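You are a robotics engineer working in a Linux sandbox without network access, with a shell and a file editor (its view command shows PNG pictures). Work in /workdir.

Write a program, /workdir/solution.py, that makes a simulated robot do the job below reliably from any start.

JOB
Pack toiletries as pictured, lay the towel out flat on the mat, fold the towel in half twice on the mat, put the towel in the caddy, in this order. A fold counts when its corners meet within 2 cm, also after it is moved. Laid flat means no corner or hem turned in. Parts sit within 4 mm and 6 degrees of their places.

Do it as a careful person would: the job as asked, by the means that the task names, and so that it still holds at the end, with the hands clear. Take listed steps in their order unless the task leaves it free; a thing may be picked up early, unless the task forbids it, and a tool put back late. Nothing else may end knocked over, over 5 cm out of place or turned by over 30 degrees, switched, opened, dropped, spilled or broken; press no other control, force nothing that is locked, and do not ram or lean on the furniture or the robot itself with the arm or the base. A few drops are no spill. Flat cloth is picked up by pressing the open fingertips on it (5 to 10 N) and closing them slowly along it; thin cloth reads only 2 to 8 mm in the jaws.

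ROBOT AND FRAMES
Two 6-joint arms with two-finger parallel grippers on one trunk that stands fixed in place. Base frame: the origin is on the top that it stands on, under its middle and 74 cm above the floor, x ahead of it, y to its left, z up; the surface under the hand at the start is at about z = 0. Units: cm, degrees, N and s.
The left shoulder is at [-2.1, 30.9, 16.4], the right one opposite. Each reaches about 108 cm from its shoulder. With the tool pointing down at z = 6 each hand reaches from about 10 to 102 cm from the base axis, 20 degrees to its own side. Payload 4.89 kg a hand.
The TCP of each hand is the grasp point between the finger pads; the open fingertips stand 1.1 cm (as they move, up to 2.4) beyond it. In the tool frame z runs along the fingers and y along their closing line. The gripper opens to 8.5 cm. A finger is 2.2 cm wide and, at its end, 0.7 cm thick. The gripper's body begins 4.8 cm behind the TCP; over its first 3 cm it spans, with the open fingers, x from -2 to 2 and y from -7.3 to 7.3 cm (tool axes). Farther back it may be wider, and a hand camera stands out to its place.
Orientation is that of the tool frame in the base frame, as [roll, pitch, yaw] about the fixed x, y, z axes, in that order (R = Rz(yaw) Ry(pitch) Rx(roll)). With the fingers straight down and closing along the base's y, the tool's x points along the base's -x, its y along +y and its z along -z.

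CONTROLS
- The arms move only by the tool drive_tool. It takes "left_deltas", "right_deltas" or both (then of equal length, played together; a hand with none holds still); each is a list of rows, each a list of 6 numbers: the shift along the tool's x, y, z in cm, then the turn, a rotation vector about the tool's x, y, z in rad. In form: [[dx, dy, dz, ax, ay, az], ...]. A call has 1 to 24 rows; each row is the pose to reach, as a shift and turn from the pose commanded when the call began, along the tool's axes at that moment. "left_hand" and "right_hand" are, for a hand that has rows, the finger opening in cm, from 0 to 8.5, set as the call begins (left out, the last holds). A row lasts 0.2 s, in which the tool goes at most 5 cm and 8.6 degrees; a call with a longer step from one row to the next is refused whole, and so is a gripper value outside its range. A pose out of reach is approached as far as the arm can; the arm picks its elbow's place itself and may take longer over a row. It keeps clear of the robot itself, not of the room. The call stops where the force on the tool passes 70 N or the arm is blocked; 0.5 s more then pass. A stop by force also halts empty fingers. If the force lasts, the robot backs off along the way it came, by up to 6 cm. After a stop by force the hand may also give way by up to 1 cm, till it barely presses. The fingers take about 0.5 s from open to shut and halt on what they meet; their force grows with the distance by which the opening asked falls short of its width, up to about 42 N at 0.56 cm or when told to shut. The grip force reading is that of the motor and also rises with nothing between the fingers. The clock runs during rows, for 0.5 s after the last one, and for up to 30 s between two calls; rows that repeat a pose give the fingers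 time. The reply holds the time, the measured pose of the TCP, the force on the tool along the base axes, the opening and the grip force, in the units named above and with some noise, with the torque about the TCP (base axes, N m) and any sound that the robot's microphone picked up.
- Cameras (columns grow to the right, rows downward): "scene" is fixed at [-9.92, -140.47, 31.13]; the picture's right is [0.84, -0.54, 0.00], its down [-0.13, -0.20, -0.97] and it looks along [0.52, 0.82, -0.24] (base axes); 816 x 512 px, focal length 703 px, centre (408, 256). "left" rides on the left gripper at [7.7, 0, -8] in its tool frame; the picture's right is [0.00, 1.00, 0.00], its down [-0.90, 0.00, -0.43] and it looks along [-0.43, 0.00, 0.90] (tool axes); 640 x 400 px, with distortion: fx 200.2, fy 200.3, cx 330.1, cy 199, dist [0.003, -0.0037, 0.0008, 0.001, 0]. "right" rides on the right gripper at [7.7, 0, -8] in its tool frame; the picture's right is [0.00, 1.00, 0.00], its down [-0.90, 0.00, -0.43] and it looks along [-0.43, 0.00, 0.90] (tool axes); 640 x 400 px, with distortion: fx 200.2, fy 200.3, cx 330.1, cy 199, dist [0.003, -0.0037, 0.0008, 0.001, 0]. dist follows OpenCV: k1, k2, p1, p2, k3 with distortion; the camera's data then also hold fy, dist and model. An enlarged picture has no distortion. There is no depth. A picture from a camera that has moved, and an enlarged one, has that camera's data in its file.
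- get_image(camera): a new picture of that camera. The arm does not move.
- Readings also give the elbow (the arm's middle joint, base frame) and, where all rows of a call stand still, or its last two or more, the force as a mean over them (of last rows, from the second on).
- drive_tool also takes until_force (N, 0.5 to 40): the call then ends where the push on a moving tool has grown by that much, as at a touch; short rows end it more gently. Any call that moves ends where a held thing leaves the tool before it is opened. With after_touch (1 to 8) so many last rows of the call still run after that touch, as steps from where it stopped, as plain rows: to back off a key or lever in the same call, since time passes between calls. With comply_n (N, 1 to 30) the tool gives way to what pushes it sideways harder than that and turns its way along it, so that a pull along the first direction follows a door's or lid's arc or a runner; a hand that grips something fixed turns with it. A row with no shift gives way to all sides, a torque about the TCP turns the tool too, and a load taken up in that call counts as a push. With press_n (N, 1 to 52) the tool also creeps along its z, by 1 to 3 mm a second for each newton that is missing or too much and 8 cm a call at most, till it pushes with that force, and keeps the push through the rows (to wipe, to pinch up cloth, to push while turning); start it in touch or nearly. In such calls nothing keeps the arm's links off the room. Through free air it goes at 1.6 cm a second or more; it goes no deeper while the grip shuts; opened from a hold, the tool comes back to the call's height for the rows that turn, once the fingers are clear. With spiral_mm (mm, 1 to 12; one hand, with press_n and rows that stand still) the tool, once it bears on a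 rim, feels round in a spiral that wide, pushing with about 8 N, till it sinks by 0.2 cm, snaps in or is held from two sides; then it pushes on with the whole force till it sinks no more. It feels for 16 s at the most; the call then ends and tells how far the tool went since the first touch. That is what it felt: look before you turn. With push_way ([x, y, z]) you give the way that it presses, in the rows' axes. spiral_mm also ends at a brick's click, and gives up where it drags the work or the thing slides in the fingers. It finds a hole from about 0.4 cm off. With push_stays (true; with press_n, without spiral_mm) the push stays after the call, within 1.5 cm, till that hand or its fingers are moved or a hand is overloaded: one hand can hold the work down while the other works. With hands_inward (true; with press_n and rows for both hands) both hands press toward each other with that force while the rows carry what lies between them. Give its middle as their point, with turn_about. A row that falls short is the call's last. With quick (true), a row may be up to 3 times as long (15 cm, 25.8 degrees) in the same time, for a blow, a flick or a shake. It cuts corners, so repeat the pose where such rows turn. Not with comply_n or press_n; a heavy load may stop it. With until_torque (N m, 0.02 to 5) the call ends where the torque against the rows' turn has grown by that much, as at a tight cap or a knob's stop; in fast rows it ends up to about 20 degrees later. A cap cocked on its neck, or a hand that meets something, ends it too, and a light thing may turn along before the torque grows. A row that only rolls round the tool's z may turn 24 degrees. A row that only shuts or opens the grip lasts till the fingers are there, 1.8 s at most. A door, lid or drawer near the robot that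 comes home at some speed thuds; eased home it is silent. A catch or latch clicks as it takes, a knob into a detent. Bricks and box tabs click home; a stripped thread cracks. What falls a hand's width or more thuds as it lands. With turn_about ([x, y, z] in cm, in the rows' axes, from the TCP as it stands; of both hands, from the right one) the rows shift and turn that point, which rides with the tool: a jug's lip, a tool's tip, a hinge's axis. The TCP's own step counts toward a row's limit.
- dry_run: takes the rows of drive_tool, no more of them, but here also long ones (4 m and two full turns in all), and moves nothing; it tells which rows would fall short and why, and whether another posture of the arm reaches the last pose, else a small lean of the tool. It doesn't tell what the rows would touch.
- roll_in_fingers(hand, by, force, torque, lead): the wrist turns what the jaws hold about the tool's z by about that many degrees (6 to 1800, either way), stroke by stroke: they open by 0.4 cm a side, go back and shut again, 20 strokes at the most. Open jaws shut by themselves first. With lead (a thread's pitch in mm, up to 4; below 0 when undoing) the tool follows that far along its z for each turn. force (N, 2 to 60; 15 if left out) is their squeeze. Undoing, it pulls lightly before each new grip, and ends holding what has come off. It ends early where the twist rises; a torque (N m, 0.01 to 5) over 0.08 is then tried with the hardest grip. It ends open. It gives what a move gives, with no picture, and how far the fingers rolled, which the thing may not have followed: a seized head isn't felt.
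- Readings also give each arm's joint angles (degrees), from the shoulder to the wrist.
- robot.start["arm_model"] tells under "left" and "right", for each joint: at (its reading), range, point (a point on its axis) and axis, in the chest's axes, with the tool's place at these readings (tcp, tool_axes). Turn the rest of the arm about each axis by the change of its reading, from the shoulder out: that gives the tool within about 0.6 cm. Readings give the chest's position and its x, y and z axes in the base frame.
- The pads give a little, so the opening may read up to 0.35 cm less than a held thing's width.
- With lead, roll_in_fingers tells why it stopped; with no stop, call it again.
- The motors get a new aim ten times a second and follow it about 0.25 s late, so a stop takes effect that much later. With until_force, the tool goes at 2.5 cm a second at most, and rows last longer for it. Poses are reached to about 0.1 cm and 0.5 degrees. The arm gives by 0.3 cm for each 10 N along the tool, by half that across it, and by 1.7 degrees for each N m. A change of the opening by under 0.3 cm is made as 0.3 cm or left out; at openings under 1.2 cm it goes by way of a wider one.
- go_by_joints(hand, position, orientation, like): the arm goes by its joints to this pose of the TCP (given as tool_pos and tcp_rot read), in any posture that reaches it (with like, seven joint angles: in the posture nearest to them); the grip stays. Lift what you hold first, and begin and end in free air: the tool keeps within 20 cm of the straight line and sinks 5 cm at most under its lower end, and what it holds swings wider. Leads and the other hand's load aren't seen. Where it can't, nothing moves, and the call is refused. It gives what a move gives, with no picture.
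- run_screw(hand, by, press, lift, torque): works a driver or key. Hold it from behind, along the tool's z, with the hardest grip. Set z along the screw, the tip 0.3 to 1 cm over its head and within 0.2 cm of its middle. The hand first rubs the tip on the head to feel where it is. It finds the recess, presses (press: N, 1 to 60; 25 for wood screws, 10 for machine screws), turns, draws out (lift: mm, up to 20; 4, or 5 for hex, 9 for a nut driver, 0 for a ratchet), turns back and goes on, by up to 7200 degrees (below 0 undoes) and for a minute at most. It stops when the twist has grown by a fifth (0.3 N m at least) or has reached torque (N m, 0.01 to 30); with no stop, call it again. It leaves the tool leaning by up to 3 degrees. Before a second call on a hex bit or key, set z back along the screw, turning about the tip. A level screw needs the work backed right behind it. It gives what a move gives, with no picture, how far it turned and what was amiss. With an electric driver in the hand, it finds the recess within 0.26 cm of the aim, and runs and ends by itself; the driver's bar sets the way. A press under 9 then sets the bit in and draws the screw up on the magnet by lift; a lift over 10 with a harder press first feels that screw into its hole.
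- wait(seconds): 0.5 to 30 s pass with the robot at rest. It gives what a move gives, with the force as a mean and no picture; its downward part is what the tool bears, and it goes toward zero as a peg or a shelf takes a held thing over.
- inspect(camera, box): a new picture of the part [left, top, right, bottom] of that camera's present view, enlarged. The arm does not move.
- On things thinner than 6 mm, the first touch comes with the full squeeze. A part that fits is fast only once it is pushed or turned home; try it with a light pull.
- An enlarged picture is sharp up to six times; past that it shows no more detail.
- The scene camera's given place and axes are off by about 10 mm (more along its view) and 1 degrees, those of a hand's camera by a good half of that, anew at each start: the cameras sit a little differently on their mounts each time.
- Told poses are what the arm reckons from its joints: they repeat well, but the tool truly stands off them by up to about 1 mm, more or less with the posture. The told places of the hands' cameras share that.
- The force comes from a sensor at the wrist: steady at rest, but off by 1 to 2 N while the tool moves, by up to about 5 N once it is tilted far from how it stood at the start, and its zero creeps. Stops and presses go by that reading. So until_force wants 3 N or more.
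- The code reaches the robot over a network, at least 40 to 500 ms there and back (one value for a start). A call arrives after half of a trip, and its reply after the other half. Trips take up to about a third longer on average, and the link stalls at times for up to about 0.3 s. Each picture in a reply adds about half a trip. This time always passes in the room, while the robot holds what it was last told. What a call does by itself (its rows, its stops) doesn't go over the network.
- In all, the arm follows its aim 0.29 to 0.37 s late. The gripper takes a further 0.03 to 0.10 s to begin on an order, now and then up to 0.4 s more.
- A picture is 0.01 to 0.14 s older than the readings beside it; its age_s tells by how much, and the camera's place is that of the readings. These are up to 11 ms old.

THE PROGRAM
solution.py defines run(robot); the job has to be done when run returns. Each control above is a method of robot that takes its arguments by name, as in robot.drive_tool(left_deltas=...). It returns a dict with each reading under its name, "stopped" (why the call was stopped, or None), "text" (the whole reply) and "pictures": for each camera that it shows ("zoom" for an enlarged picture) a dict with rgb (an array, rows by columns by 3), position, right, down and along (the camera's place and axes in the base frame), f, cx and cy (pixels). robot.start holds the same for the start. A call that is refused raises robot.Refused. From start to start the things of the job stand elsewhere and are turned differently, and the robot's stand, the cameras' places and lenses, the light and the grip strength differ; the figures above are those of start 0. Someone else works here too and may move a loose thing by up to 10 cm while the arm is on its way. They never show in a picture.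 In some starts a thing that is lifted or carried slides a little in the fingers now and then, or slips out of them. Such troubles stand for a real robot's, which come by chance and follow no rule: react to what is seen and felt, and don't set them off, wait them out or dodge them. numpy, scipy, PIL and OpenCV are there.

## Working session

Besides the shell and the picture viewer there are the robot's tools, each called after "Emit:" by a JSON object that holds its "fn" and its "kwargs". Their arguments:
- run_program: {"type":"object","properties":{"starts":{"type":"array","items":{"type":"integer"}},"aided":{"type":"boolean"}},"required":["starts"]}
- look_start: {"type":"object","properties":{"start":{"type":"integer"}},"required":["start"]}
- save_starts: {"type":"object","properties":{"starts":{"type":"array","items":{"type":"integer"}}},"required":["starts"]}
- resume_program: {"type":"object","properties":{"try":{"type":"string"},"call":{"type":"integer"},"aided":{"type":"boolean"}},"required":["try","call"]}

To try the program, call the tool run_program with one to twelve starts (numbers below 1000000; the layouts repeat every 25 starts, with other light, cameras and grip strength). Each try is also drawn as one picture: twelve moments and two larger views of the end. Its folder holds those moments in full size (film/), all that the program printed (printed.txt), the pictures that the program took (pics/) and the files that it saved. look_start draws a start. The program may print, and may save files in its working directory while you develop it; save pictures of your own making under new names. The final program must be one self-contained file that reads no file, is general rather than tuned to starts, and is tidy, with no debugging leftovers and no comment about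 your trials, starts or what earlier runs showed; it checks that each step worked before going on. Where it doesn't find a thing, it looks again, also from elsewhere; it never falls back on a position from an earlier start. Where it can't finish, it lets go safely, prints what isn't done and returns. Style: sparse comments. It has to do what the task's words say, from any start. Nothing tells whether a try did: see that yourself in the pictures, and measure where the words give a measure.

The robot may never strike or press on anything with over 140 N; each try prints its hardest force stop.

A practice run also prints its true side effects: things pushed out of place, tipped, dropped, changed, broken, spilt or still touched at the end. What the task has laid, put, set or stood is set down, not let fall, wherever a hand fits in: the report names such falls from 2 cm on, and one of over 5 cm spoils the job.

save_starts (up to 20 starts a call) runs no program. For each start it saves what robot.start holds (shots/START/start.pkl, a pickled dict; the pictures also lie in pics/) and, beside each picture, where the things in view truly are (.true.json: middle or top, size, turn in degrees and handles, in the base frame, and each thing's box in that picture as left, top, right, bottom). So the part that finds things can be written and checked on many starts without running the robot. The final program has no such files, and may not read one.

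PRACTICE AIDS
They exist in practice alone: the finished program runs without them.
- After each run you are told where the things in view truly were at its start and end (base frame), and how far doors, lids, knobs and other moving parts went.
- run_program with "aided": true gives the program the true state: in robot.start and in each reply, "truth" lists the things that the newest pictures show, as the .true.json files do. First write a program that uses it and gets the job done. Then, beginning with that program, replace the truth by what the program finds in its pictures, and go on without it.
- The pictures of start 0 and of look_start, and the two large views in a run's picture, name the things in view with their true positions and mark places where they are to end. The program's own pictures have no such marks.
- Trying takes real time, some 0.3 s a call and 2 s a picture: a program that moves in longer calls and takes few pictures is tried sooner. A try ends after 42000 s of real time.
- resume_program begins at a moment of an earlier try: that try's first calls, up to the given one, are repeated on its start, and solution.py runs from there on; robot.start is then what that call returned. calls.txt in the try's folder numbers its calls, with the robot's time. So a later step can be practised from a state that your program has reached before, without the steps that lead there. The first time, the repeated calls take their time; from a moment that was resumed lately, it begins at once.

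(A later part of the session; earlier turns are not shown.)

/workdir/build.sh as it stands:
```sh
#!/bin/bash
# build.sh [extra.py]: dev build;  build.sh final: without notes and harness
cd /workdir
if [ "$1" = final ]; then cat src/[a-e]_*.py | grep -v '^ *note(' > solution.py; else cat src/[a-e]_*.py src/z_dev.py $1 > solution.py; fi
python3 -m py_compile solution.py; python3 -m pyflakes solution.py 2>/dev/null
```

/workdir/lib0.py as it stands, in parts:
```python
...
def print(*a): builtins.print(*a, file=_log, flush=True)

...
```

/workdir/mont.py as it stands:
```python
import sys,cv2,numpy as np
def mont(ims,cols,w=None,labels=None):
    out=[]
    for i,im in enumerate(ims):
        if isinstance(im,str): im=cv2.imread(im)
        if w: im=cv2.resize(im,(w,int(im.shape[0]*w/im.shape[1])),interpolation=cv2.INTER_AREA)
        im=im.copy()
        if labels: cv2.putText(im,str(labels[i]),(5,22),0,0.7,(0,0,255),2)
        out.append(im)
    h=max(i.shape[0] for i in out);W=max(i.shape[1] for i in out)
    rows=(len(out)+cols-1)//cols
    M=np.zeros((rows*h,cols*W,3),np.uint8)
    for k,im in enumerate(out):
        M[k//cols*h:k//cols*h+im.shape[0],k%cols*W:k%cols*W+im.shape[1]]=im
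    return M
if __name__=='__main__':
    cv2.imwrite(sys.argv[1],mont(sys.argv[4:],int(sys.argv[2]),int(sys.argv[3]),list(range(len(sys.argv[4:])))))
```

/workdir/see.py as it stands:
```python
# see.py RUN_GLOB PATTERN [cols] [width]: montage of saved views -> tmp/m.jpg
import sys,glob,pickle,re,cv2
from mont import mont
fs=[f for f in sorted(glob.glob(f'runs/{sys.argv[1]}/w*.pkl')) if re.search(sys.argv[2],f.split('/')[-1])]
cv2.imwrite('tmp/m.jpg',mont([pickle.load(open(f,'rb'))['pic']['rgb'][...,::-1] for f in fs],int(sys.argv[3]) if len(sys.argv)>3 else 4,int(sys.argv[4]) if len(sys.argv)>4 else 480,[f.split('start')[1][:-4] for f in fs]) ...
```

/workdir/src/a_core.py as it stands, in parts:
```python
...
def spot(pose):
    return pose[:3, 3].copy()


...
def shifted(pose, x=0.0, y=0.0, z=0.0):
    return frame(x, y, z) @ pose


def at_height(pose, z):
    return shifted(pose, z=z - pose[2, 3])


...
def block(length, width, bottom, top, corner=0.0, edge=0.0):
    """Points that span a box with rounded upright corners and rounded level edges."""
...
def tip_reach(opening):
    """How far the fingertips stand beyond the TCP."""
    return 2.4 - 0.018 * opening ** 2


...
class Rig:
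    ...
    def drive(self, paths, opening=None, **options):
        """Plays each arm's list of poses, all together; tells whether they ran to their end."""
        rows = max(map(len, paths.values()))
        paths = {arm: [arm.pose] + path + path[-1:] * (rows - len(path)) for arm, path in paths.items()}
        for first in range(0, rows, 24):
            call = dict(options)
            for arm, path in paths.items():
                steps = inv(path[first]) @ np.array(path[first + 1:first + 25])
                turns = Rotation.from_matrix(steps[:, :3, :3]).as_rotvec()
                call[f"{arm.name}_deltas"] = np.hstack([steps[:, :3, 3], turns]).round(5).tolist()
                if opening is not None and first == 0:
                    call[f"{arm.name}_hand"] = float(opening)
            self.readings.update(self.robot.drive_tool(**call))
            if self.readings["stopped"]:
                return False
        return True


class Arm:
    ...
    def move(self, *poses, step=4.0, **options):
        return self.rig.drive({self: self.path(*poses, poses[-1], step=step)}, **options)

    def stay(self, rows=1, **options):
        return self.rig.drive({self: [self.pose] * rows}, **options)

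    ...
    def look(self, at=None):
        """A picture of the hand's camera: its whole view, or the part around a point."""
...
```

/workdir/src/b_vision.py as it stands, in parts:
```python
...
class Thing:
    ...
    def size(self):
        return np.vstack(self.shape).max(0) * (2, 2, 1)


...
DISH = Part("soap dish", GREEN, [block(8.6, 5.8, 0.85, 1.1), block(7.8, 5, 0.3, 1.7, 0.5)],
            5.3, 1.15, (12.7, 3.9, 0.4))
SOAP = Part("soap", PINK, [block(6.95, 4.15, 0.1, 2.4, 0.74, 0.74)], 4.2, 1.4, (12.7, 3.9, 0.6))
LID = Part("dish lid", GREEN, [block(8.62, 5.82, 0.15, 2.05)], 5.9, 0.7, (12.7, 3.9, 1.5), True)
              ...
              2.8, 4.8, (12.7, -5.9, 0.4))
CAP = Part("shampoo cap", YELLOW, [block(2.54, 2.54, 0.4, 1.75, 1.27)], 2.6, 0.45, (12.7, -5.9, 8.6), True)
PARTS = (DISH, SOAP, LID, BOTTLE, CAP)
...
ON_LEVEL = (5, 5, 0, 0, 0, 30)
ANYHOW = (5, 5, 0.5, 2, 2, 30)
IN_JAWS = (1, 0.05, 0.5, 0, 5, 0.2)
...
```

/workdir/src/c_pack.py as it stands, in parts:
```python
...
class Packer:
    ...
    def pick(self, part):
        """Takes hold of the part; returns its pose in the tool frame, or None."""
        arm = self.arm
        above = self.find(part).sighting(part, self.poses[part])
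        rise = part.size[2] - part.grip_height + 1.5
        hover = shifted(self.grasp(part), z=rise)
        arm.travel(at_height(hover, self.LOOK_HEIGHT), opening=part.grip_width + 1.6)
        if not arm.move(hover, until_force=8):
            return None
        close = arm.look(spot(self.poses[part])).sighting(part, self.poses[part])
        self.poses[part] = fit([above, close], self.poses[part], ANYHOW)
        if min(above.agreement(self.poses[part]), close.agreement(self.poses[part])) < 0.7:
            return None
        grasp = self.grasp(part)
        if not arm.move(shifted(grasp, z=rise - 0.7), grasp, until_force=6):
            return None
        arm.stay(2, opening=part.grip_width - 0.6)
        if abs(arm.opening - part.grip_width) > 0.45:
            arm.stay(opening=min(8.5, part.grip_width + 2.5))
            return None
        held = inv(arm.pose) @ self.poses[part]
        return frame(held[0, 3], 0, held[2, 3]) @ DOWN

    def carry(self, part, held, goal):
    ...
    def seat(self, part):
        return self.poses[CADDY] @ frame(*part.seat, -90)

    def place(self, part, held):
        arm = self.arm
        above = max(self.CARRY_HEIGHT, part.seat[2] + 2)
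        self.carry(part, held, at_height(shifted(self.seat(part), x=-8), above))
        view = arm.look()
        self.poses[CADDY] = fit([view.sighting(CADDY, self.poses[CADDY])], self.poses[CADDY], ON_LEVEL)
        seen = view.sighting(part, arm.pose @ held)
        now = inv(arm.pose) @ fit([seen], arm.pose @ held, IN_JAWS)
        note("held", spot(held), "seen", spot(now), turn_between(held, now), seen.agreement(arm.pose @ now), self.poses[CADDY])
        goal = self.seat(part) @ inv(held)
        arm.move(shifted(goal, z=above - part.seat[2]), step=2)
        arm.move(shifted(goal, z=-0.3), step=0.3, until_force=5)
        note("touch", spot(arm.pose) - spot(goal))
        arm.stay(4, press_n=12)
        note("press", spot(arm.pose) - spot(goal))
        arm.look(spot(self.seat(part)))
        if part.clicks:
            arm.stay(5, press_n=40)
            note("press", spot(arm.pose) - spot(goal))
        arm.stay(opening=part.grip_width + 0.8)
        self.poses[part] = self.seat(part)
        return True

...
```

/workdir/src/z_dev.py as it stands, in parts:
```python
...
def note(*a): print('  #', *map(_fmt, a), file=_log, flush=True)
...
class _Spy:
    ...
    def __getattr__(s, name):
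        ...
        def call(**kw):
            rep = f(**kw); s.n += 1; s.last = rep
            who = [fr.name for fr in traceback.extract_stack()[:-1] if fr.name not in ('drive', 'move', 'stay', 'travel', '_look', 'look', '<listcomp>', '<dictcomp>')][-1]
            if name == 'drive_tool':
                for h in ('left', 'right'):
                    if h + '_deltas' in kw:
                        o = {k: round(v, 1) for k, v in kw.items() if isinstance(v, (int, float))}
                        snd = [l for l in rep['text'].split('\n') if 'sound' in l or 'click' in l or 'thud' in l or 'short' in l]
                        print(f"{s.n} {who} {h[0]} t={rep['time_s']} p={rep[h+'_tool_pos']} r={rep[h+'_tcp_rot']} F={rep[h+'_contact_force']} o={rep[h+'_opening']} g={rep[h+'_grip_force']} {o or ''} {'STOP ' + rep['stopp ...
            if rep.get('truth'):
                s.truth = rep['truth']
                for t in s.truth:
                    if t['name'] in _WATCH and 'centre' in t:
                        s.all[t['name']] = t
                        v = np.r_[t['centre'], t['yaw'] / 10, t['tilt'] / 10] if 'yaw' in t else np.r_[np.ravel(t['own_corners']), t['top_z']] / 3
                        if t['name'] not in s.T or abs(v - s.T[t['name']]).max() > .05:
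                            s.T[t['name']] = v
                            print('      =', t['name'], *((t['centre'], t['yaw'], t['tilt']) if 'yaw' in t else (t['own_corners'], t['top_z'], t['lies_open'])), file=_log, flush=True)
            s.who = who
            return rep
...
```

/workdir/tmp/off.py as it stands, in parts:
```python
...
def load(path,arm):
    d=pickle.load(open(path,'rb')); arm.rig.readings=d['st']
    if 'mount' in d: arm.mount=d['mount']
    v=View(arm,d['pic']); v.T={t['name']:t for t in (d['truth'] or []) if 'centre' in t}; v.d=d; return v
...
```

```bash
cd /workdir && cut -c1-230 runs/018_start4/log.txt | grep -v -e find_caddy -e look_down | tail -n +10; python3 see.py 018_start4 'pick|place' 5 384
```

```text
      = white toiletry tray [40.0, -31.0, 0.6] -90.0 0
2 run l t=6.5 p=[36.11, 54.99, 39.98] r=[180.0, 0.0, -180.0] F=[0.0, 0.0, 0.1] o=8.52 g=0.0   
14 pick r t=32.2 p=[31.44, -28.43, 14.03] r=[-179.8, 0.0, 90.1] F=[-0.4, -0.5, 0.2] o=6.92 g=0.1 {'right_hand': 6.9}  
15 pick r t=36.8 p=[31.54, -28.43, 5.51] r=[179.8, 0.0, 89.6] F=[-0.7, 0.9, 0.9] o=6.92 g=0.1 {'until_force': 8}  
w016_pick_r
17 pick r t=39.5 p=[31.38, -28.43, 3.42] r=[179.8, 0.0, 90.1] F=[-0.7, 0.1, 0.0] o=6.92 g=0.2 {'until_force': 6}  
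18 pick r t=41.8 p=[31.45, -28.44, 3.53] r=[-179.9, 0.0, 90.1] F=[-0.8, 0.1, 7.1] o=5.2 g=17.3 {'right_hand': 4.7}  
19 carry r t=46.2 p=[40.02, -47.68, 7.02] r=[179.8, 0.1, 87.8] F=[-0.5, -0.4, -0.8] o=5.2 g=17.2   
      = soap dish [40.0, -47.8, 4.7] -92.0 0
w020_place_r
  # held [-0.    0.    3.16] seen [-0.04 -0.04  3.22] [ 0.   -0.8  -0.04] 0.95 [ 35.21 -51.15   0.    -2.03]
21 place r t=49.1 p=[48.05, -47.65, 7.15] r=[179.8, 0.1, 87.9] F=[-0.1, 0.4, -0.2] o=5.2 g=17.6   
      = soap dish [48.1, -47.7, 4.9] -92.0 0
22 place r t=52.9 p=[48.1, -47.7, 3.51] r=[-179.8, -0.2, 88.2] F=[-0.5, 0.5, 0.1] o=5.2 g=17.4 {'until_force': 5} STOP stopped in row 14 (right hand): the force on the tool changed by as much as was asked; the 
      = soap dish [48.1, -47.8, 1.3] -92.0 0
  # touch [ 0.06  0.   -0.05]
23 place r t=54.7 p=[48.14, -47.74, 3.5] r=[-179.9, -0.2, 88.2] F=[-2.7, 2.1, 12.0] o=5.2 g=17.5 {'press_n': 12}  
      = soap dish [48.2, -47.8, 1.3] -92.0 0
  # press [ 0.1  -0.04 -0.06]
      = soap dish [48.1, -47.8, 1.3] -92.0 0
w024_place_r
25 place r t=57.1 p=[48.13, -47.75, 3.49] r=[-179.8, -0.2, 88.2] F=[-0.5, 0.7, 0.2] o=6.12 g=0.2 {'right_hand': 6.1}  
      = soap dish [48.2, -47.8, 1.3] -92.0 0
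  # seated [ 0.06 -0.05 -0.14] [-0.44  0.23 -0.  ] 0.99 [ 35.23 -51.08   0.    -2.13]
30 pick r t=65.8 p=[39.98, -28.34, 13.99] r=[-179.6, 0.1, 94.9] F=[-0.2, -0.1, 0.2] o=5.84 g=0.0 {'right_hand': 5.8}  
31 pick r t=70.2 p=[39.93, -28.43, 6.4] r=[-180.0, 0.1, 94.9] F=[0.0, 0.1, 0.7] o=5.84 g=0.1 {'until_force': 8}  
w032_pick_r
33 pick r t=73.0 p=[39.86, -28.4, 3.89] r=[-180.0, 0.1, 94.9] F=[-0.3, 0.3, 0.1] o=5.84 g=0.0 {'until_force': 6}  
34 pick r t=74.6 p=[39.85, -28.4, 3.92] r=[179.9, 0.1, 94.9] F=[0.0, 0.1, -0.1] o=4.2 g=20.7 {'right_hand': 3.6}  
      = pink soap [39.9, -28.5, 1.6] -85.0 0
35 carry r t=79.2 p=[40.11, -47.66, 7.38] r=[179.9, -0.1, 88.0] F=[-0.8, -0.4, -1.1] o=4.2 g=21.5   
      = pink soap [40.1, -47.8, 5.1] -92.0 0
w036_place_r
  # held [-0.02  0.    3.5 ] seen [ 0.09 -0.03  3.35] [ 0.  -0.2  0. ] 0.98 [ 35.23 -51.16   0.    -2.03]
37 place r t=82.0 p=[48.07, -47.74, 7.49] r=[179.9, -0.1, 88.0] F=[-0.5, 0.1, 0.0] o=4.2 g=21.3   
      = pink soap [48.1, -47.8, 5.2] -92.0 0
38 place r t=85.6 p=[48.08, -47.67, 4.31] r=[179.9, 0.0, 88.0] F=[-0.5, 0.5, 1.0] o=4.2 g=20.9 {'until_force': 5} STOP stopped in row 14 (right hand): the force on the tool changed by as much as was asked; the 
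      = pink soap [48.1, -47.8, 2.0] -92.0 0
  # touch [0.02 0.03 0.21]
39 place r t=87.4 p=[48.09, -47.68, 4.3] r=[179.9, 0.0, 88.0] F=[-2.7, 1.8, 11.3] o=4.2 g=21.6 {'press_n': 12}  
      = soap dish [48.2, -47.8, 1.2] -92.0 0
  # press [0.03 0.02 0.2 ]
w040_place_r
41 place r t=89.8 p=[48.09, -47.68, 4.3] r=[179.9, 0.0, 88.0] F=[-0.5, 0.5, 0.2] o=5.04 g=0.1 {'right_hand': 5.0}  
      = soap dish [48.2, -47.8, 1.3] -92.0 0
  # seated [0. 0. 0.] [0. 0. 0.] 0.97 [ 35.22 -51.1    0.    -2.11]
46 pick r t=98.7 p=[48.24, -28.39, 14.0] r=[-179.9, -0.3, 90.1] F=[-0.7, 0.0, -0.2] o=7.52 g=0.0 {'right_hand': 7.5}  
47 pick r t=103.3 p=[48.28, -28.38, 5.7] r=[179.7, 0.2, 90.1] F=[-0.3, 1.1, 0.0] o=7.52 g=0.1 {'until_force': 8}  
w048_pick_r
49 pick r t=106.3 p=[48.19, -28.5, 2.9] r=[179.7, 0.2, 90.1] F=[-0.2, -0.3, 0.0] o=7.52 g=0.0 {'until_force': 6}  
50 pick r t=107.9 p=[48.17, -28.5, 2.92] r=[-179.8, 0.2, 89.6] F=[-0.7, 0.3, -0.1] o=5.84 g=17.3 {'right_hand': 5.3}  
      = soap dish lid [48.2, -28.5, 1.5] -90.0 0
51 carry r t=113.3 p=[40.16, -47.73, 6.4] r=[179.8, -0.3, 88.1] F=[-1.0, -0.1, 0.3] o=5.84 g=18.0   
      = soap dish lid [40.2, -47.7, 4.9] -92.0 1
w052_place_r
  # held [0.09 0.   2.54] seen [ 0.08 -0.06  2.59] [-0.   -0.11 -0.  ] 0.98 [ 35.22 -51.19   0.    -1.96]
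53 place r t=116.0 p=[48.07, -47.85, 6.61] r=[179.9, 0.1, 88.1] F=[-0.8, 0.4, -0.4] o=5.84 g=17.5   
      = soap dish lid [48.1, -47.9, 5.1] -92.0 0
54 place r t=118.8 p=[48.03, -47.84, 4.4] r=[179.9, 0.3, 88.1] F=[-0.5, -0.1, -0.2] o=5.84 g=17.5 {'until_force': 5} STOP stopped in row 10 (right hand): the force on the tool changed by as much as was asked; the 
      = soap dish [48.1, -47.8, 1.3] -92.0 0
      = pink soap [48.0, -47.8, 2.0] -92.0 0
      = soap dish lid [48.1, -47.8, 2.9] -92.0 0
  # touch [-0.02 -0.03  0.36]
55 place r t=120.7 p=[48.08, -47.83, 4.18] r=[179.9, 0.2, 88.1] F=[-0.3, 2.4, 11.6] o=5.84 g=18.3 {'press_n': 12}  
      = soap dish [48.1, -47.8, 1.2] -92.0 0
      = soap dish lid [48.1, -47.9, 2.7] -92.0 0
  # press [ 0.03 -0.02  0.14]
w056_place_r
57 place r t=123.2 p=[48.09, -47.88, 2.97] r=[-179.9, 0.0, 88.1] F=[-6.1, 0.0, 27.7] o=5.84 g=18.8 {'press_n': 40}  
      = pink soap [48.1, -47.8, 2.0] -92.0 0
      = soap dish lid [48.1, -47.8, 2.6] -92.0 0
  # press [ 0.04 -0.07 -1.07]
58 place r t=125.5 p=[48.08, -47.87, 2.94] r=[-179.8, -0.1, 88.1] F=[-1.5, 0.0, -1.1] o=6.6 g=0.0 {'right_hand': 6.7}  
      = soap dish [48.1, -47.8, 1.3] -92.0 0
      = pink soap [48.0, -47.8, 2.0] -92.0 0
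  # seated [-0.06 -0.05  0.08] [ 0.15 -0.    0.12] 0.99 [ 35.25 -51.07   0.    -2.07]
63 pick r t=135.7 p=[46.01, -36.6, 13.95] r=[-179.9, -0.1, 179.6] F=[-0.3, 0.1, 0.4] o=4.4 g=0.0 {'right_hand': 4.4}  
64 pick r t=137.2 p=[45.9, -36.51, 13.49] r=[179.6, -0.1, 180.0] F=[0.2, 1.0, -0.8] o=4.4 g=0.0 {'until_force': 8}  
w065_pick_r
66 pick r t=141.5 p=[46.14, -36.84, 7.46] r=[-179.9, -0.1, 180.0] F=[-0.7, 1.1, 0.5] o=4.4 g=0.2 {'until_force': 6}  
67 pick r t=143.1 p=[46.14, -36.84, 7.46] r=[-179.9, -0.1, 180.0] F=[-0.9, 0.6, 0.9] o=2.8 g=19.6 {'right_hand': 2.2}  
      = travel shampoo [46.0, -36.9, 5.1] 0.0 0
68 carry r t=147.6 p=[39.62, -57.42, 11.04] r=[179.6, 0.3, 87.8] F=[-0.5, 0.6, -1.1] o=2.8 g=19.5   
      = travel shampoo [39.6, -57.3, 8.6] -92.0 1
w069_place_r
  # held [0.03 0.   7.07] seen [ 0.19 -0.04  7.11] [ 0.   -0.67 -0.01] 0.90 [ 35.3  -51.08   0.    -2.09]
70 place r t=150.5 p=[47.83, -57.44, 11.07] r=[-179.9, -0.2, 87.8] F=[-0.6, 0.5, -1.0] o=2.8 g=18.6   
      = travel shampoo [47.8, -57.3, 8.7] -92.0 0
71 place r t=154.4 p=[47.78, -57.52, 7.46] r=[-179.9, -0.1, 87.8] F=[-0.3, -0.6, 0.8] o=2.8 g=18.3 {'until_force': 5} STOP stopped in row 15 (right hand): the force on the tool changed by as much as was asked; the 
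      = pink soap [48.1, -47.8, 2.0] -92.0 0
      = travel shampoo [47.8, -57.4, 5.1] -92.0 0
  # touch [ 0.   -0.05 -0.01]
72 place r t=156.2 p=[47.8, -57.53, 7.46] r=[-179.9, -0.1, 87.8] F=[-2.6, 0.8, 10.8] o=2.8 g=19.5 {'press_n': 12}  
  # press [ 0.02 -0.06 -0.01]
      = soap dish [48.1, -47.8, 1.2] -92.0 0
w073_place_r
74 place r t=158.7 p=[47.81, -57.52, 7.45] r=[-179.9, -0.1, 87.8] F=[-0.6, -0.5, 0.3] o=3.64 g=0.1 {'right_hand': 3.6}  
      = soap dish [48.1, -47.8, 1.3] -92.0 0
  # seated [0.01 0.15 0.11] [ 0.1  -0.03 -0.14] 0.98 [ 35.3  -51.1    0.    -2.19]
79 pick r t=167.6 p=[34.94, -36.6, 14.08] r=[-179.8, -0.1, 90.3] F=[0.0, 0.3, 0.1] o=4.24 g=0.1 {'right_hand': 4.2}  
80 pick r t=172.1 p=[34.98, -36.55, 5.9] r=[179.9, 0.3, 89.9] F=[-1.1, -0.3, 0.5] o=4.24 g=0.0 {'until_force': 8}  
w081_pick_r
82 pick r t=175.1 p=[34.94, -36.49, 3.01] r=[179.9, -0.2, 89.9] F=[-0.9, 0.5, 0.5] o=4.24 g=0.0 {'until_force': 6}  
83 pick r t=176.7 p=[34.94, -36.49, 3.02] r=[179.9, -0.2, 89.9] F=[-0.8, 0.4, 0.3] o=2.6 g=21.0 {'right_hand': 2.0}  
84 carry r t=181.3 p=[39.86, -57.45, 13.35] r=[-179.8, -0.1, 88.1] F=[-1.7, 0.2, -0.8] o=2.6 g=21.0   
      = shampoo cap [39.8, -57.5, 11.6] 88.0 0
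w085_place_r
  # held [-0.05  0.    2.74] seen [ 0.39 -0.03  2.26] [ 0.   -1.21  0.  ] 0.93 [ 35.32 -51.12   0.    -2.21]
86 place r t=184.1 p=[47.75, -57.46, 13.34] r=[179.8, -0.1, 87.6] F=[-1.3, 0.5, 0.0] o=2.6 g=21.3   
      = shampoo cap [47.8, -57.6, 11.6] 88.0 0
87 place r t=186.2 p=[47.8, -57.47, 12.29] r=[179.8, 0.4, 87.6] F=[-0.7, 0.1, -0.2] o=2.6 g=21.0 {'until_force': 5} STOP stopped in row 6 (right hand): the force on the tool changed by as much as was asked; the  
      = shampoo cap [47.8, -57.6, 10.6] 88.0 0
  # touch [ 0.02 -0.02  0.95]
88 place r t=188.0 p=[47.81, -57.44, 11.52] r=[179.8, 0.4, 87.6] F=[-1.2, 1.1, 0.5] o=2.6 g=21.2 {'press_n': 12}  
      = travel shampoo [47.8, -57.5, 5.1] -92.0 1
      = shampoo cap [47.8, -57.6, 9.8] 88.0 7
  # press [0.03 0.01 0.18]
w089_place_r
90 place r t=191.2 p=[47.93, -57.49, 10.69] r=[-180.0, 0.3, 87.9] F=[-4.0, 5.1, 33.8] o=2.8 g=22.2 {'press_n': 40}  
      = soap dish [48.1, -47.8, 1.2] -92.0 0
      = travel shampoo [47.9, -57.5, 5.0] -92.0 0
      = shampoo cap [47.9, -57.5, 9.6] 88.0 0
  # press [ 0.15 -0.04 -0.65]
91 place r t=193.4 p=[47.92, -57.48, 10.71] r=[-180.0, 0.3, 87.9] F=[-0.4, 0.3, 0.3] o=3.4 g=0.2 {'right_hand': 3.4}  
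      = soap dish [48.1, -47.8, 1.3] -92.0 0
      = travel shampoo [47.9, -57.5, 5.1] -92.0 0
      = shampoo cap [47.9, -57.5, 9.7] 88.0 0
  # seated [0.04 0.14 0.27] [-0.04  0.02 -0.38] 0.92 [ 35.3  -51.13   0.    -2.22]
15
```

View /workdir/tmp/m.jpg

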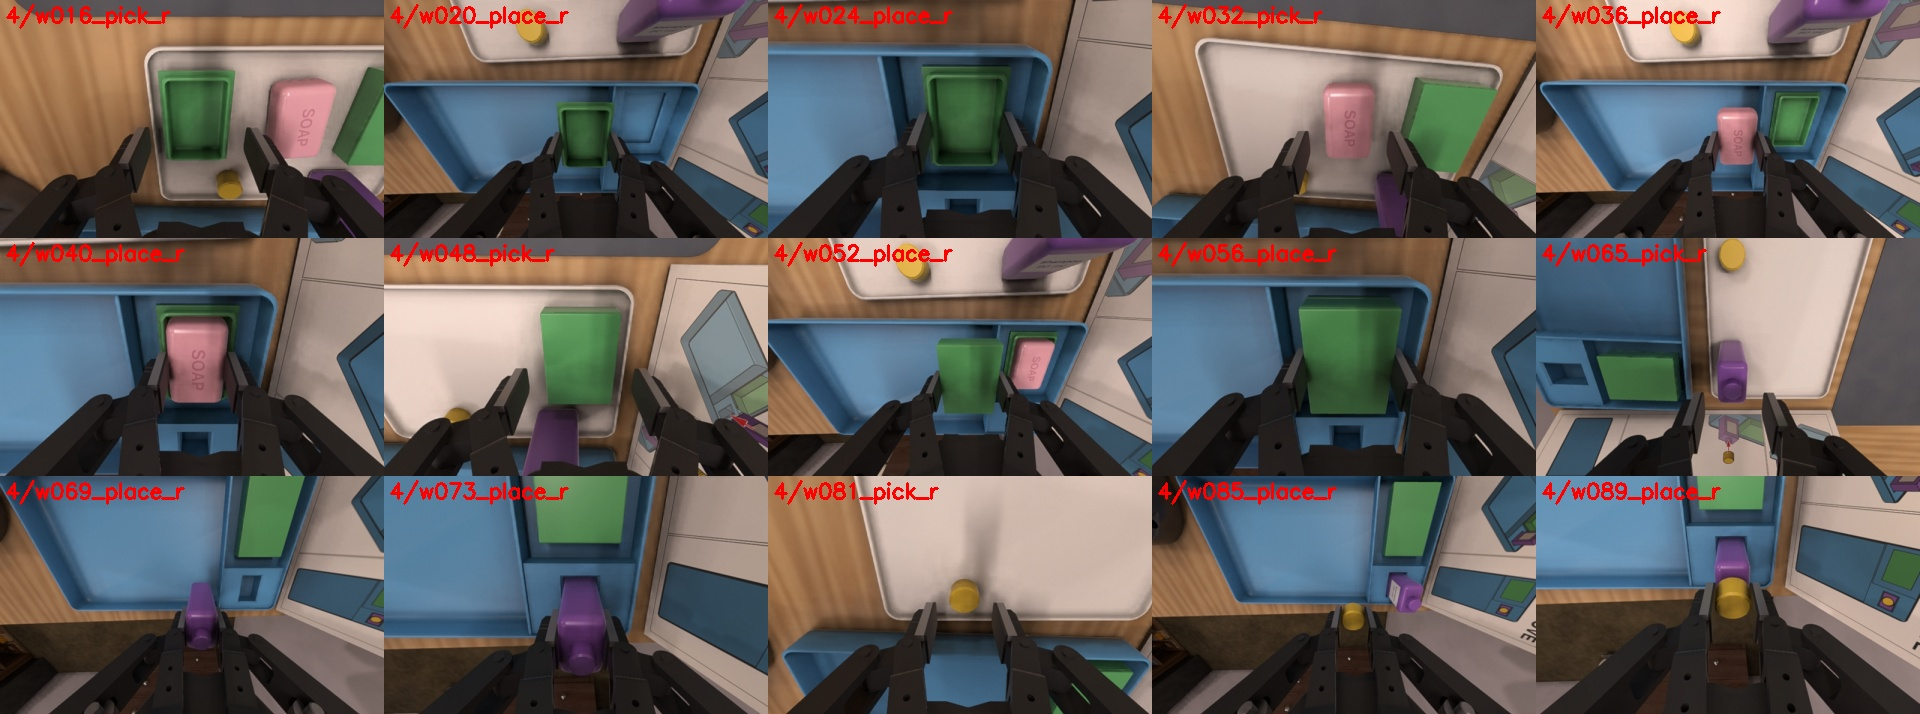

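```bash
cd /workdir && sed -n '55,59p;87,91p' runs/018_start4/calls.txt | cut -c1-250; python3 - <<'E'
import pickle
for f in ('w056_place_r','w089_place_r'):
    d=pickle.load(open(f'/workdir/runs/018_start4/{f}.pkl','rb')); print(d['st']['text'][-900:]); print(d['st'].keys())
E
```

```text
55 120.7 s drive_tool
56 121.0 s inspect
57 123.2 s drive_tool
58 125.5 s drive_tool
59 127.9 s drive_tool
87 186.2 s drive_tool
88 188.0 s drive_tool
89 188.3 s inspect
90 191.2 s drive_tool
91 193.4 s drive_tool
time_s: 120.7
left_tool_pos: [36.11, 54.99, 39.98]
left_tcp_rot: [180.0, 0.0, -179.9]
left_contact_force: [-0.3, -0.3, 0.5]
left_mean force: [-0.01, -0.24, 0.31]
left_moment: [0.04, -0.04, 0.01]
left_opening: 8.52
left_grip_force: 0.1
left_joint angles: [-47.5, -25.3, 0.0, 101.5, 76.2, 90.0, -47.4]
left_elbow: [-5.7, 28.21, 54.79]
right_tool_pos: [48.08, -47.83, 4.18]
right_tcp_rot: [179.9, 0.2, 88.1]
right_contact_force: [-0.3, 2.4, 11.6]
right_mean force: [-1.14, 2.05, 9.63]
right_moment: [-0.13, 0.01, -0.02]
right_opening: 5.84
right_grip_force: 18.3
right_joint angles: [-26.2, 7.2, 0.0, 133.3, 140.7, 90.2, 65.6]
right_elbow: [11.11, -43.7, 58.59]
right joints allow a turn about the tool's z of: [110.0, -240.0]
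chest position: [0.01, -0.01, 16.39]
chest axes: [[1.0, 0.0, 0.0002], [0.0, 1.0, -0.0002], [-0.0002, 0.0002, 1.0]]
dict_keys(['stopped', 'text', 'time_s', 'left_tool_pos', 'left_tcp_rot', 'left_contact_force', 'left_moment', 'left_opening', 'left_grip_force', 'left_joint angles', 'left_elbow', 'right_tool_pos', 'right_tcp_rot', 'right_contact_force', 'right_moment', 'right_opening', 'right_grip_force', 'right_joint angles', 'right_elbow', 'chest position', 'chest axes', 'arm_model', "left joints allow a turn about the tool's z of", "right joints allow a turn about the tool's z of", 'left_mean force', 'right_mean force', 'stopped in row 14 (right hand)', 'stopped in row 10 (right hand)'])
time_s: 188.0
left_tool_pos: [36.12, 54.98, 39.98]
left_tcp_rot: [180.0, 0.0, -179.9]
left_contact_force: [-0.1, -0.1, 0.4]
left_mean force: [-0.03, -0.21, 0.43]
left_moment: [0.01, -0.01, 0.02]
left_opening: 8.52
left_grip_force: 0.1
left_joint angles: [-47.5, -25.3, 0.0, 101.5, 76.2, 90.0, -47.4]
left_elbow: [-5.71, 28.19, 54.8]
right_tool_pos: [47.81, -57.44, 11.52]
right_tcp_rot: [179.8, 0.4, 87.6]
right_contact_force: [-1.2, 1.1, 0.5]
right_mean force: [-0.88, 0.99, 2.32]
right_moment: [-0.13, -0.16, 0.0]
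right_opening: 2.6
right_grip_force: 21.2
right_joint angles: [-37.6, 1.1, 0.0, 125.3, 126.8, 90.2, 54.8]
right_elbow: [7.11, -41.9, 58.91]
right joints allow a turn about the tool's z of: [120.0, -230.0]
chest position: [0.01, -0.01, 16.39]
chest axes: [[1.0, 0.0, 0.0], [0.0, 1.0, 0.0], [0.0, 0.0, 1.0]]
dict_keys(['stopped', 'text', 'time_s', 'left_tool_pos', 'left_tcp_rot', 'left_contact_force', 'left_moment', 'left_opening', 'left_grip_force', 'left_joint angles', 'left_elbow', 'right_tool_pos', 'right_tcp_rot', 'right_contact_force', 'right_moment', 'right_opening', 'right_grip_force', 'right_joint angles', 'right_elbow', 'chest position', 'chest axes', 'arm_model', "left joints allow a turn about the tool's z of", "right joints allow a turn about the tool's z of", 'left_mean force', 'right_mean force', 'stopped in row 14 (right hand)', 'stopped in row 10 (right hand)', 'heard', 'stopped in row 15 (right hand)', 'stopped in row 6 (right hand)'])
```

```bash
cd /workdir && python3 - <<'E'
s=open('src/a_core.py').read()
s=s.replace("self.readings.update(self.robot.drive_tool(**call))","self.readings = self.robot.drive_tool(**call)")
open('src/a_core.py','w').write(s)
s=open('src/z_dev.py').read()
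s=s.replace("snd = [l for l in rep['text'].split('\\n') if 'sound' in l or 'click' in l or 'thud' in l or 'short' in l]","snd = [l for l in rep['text'].split('\\n') if not l.startswith(('left_', 'right_', 'time_s', 'chest', 'stopped in', 'left joints', 'right joints', 'truth'))]")
s=s.replace("'STOP ' + rep['stopped'][:90]","'STOP ' + rep['stopped'].replace('the force on the tool changed by as much as was asked; the', 'touch' + ' ' * 200)[11:150].strip()")
open('src/z_dev.py','w').write(s)
s=open('src/b_vision.py').read()
s=s.replace("5.3, 1.15, (12.7, 3.9, 0.4)","5.2, 1.25, (12.7, 3.9, 0.4)").replace("4.2, 1.4, (12.7, 3.9, 0.6)","4.2, 1.45, (12.7, 3.9, 0.8)").replace("block(2.54, 2.54, 0.4, 1.75, 1.27)], 2.6, 0.45, (12.7, -5.9, 8.6)","block(2.54, 2.54, 0.15, 1.75, 1.27)], 2.6, 0.45, (12.7, -5.9, 8.8)")
s=s.replace("ANYHOW = (5, 5, 0.5, 2, 2, 30)","ANYHOW = (5, 5, 0.3, 0, 0, 30)")
open('src/b_vision.py','w').write(s)
s=open('src/c_pack.py').read()
a=s.index("        arm.stay(4, press_n=12)"); b=s.index("        self.poses[part] = self.seat(part)")
s=s[:a]+'''        arm.stay(5, press_n=12)
        note("press", spot(arm.pose) - spot(goal))
        arm.stay(opening=part.grip_width + 0.8)
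        if part.clicks:
            top = at_height(goal, part.seat[2] + part.size[2] + tip_reach(0))
            arm.move(shifted(top, z=2))
            arm.stay(opening=0)
            arm.move(shifted(top, z=-0.5), step=0.3, until_force=5)
            note("top", spot(arm.pose) - spot(top))
            for force in (25, 50):
                arm.stay(4, press_n=force)
                note("push", spot(arm.pose) - spot(top))
'''+s[b:]
s=s.replace("        held = inv(arm.pose) @ self.poses[part]\n","        held = inv(arm.pose) @ self.poses[part]\n        arm.look()\n")
open('src/c_pack.py','w').write(s)
E
./build.sh
```

```text
(no output)
```

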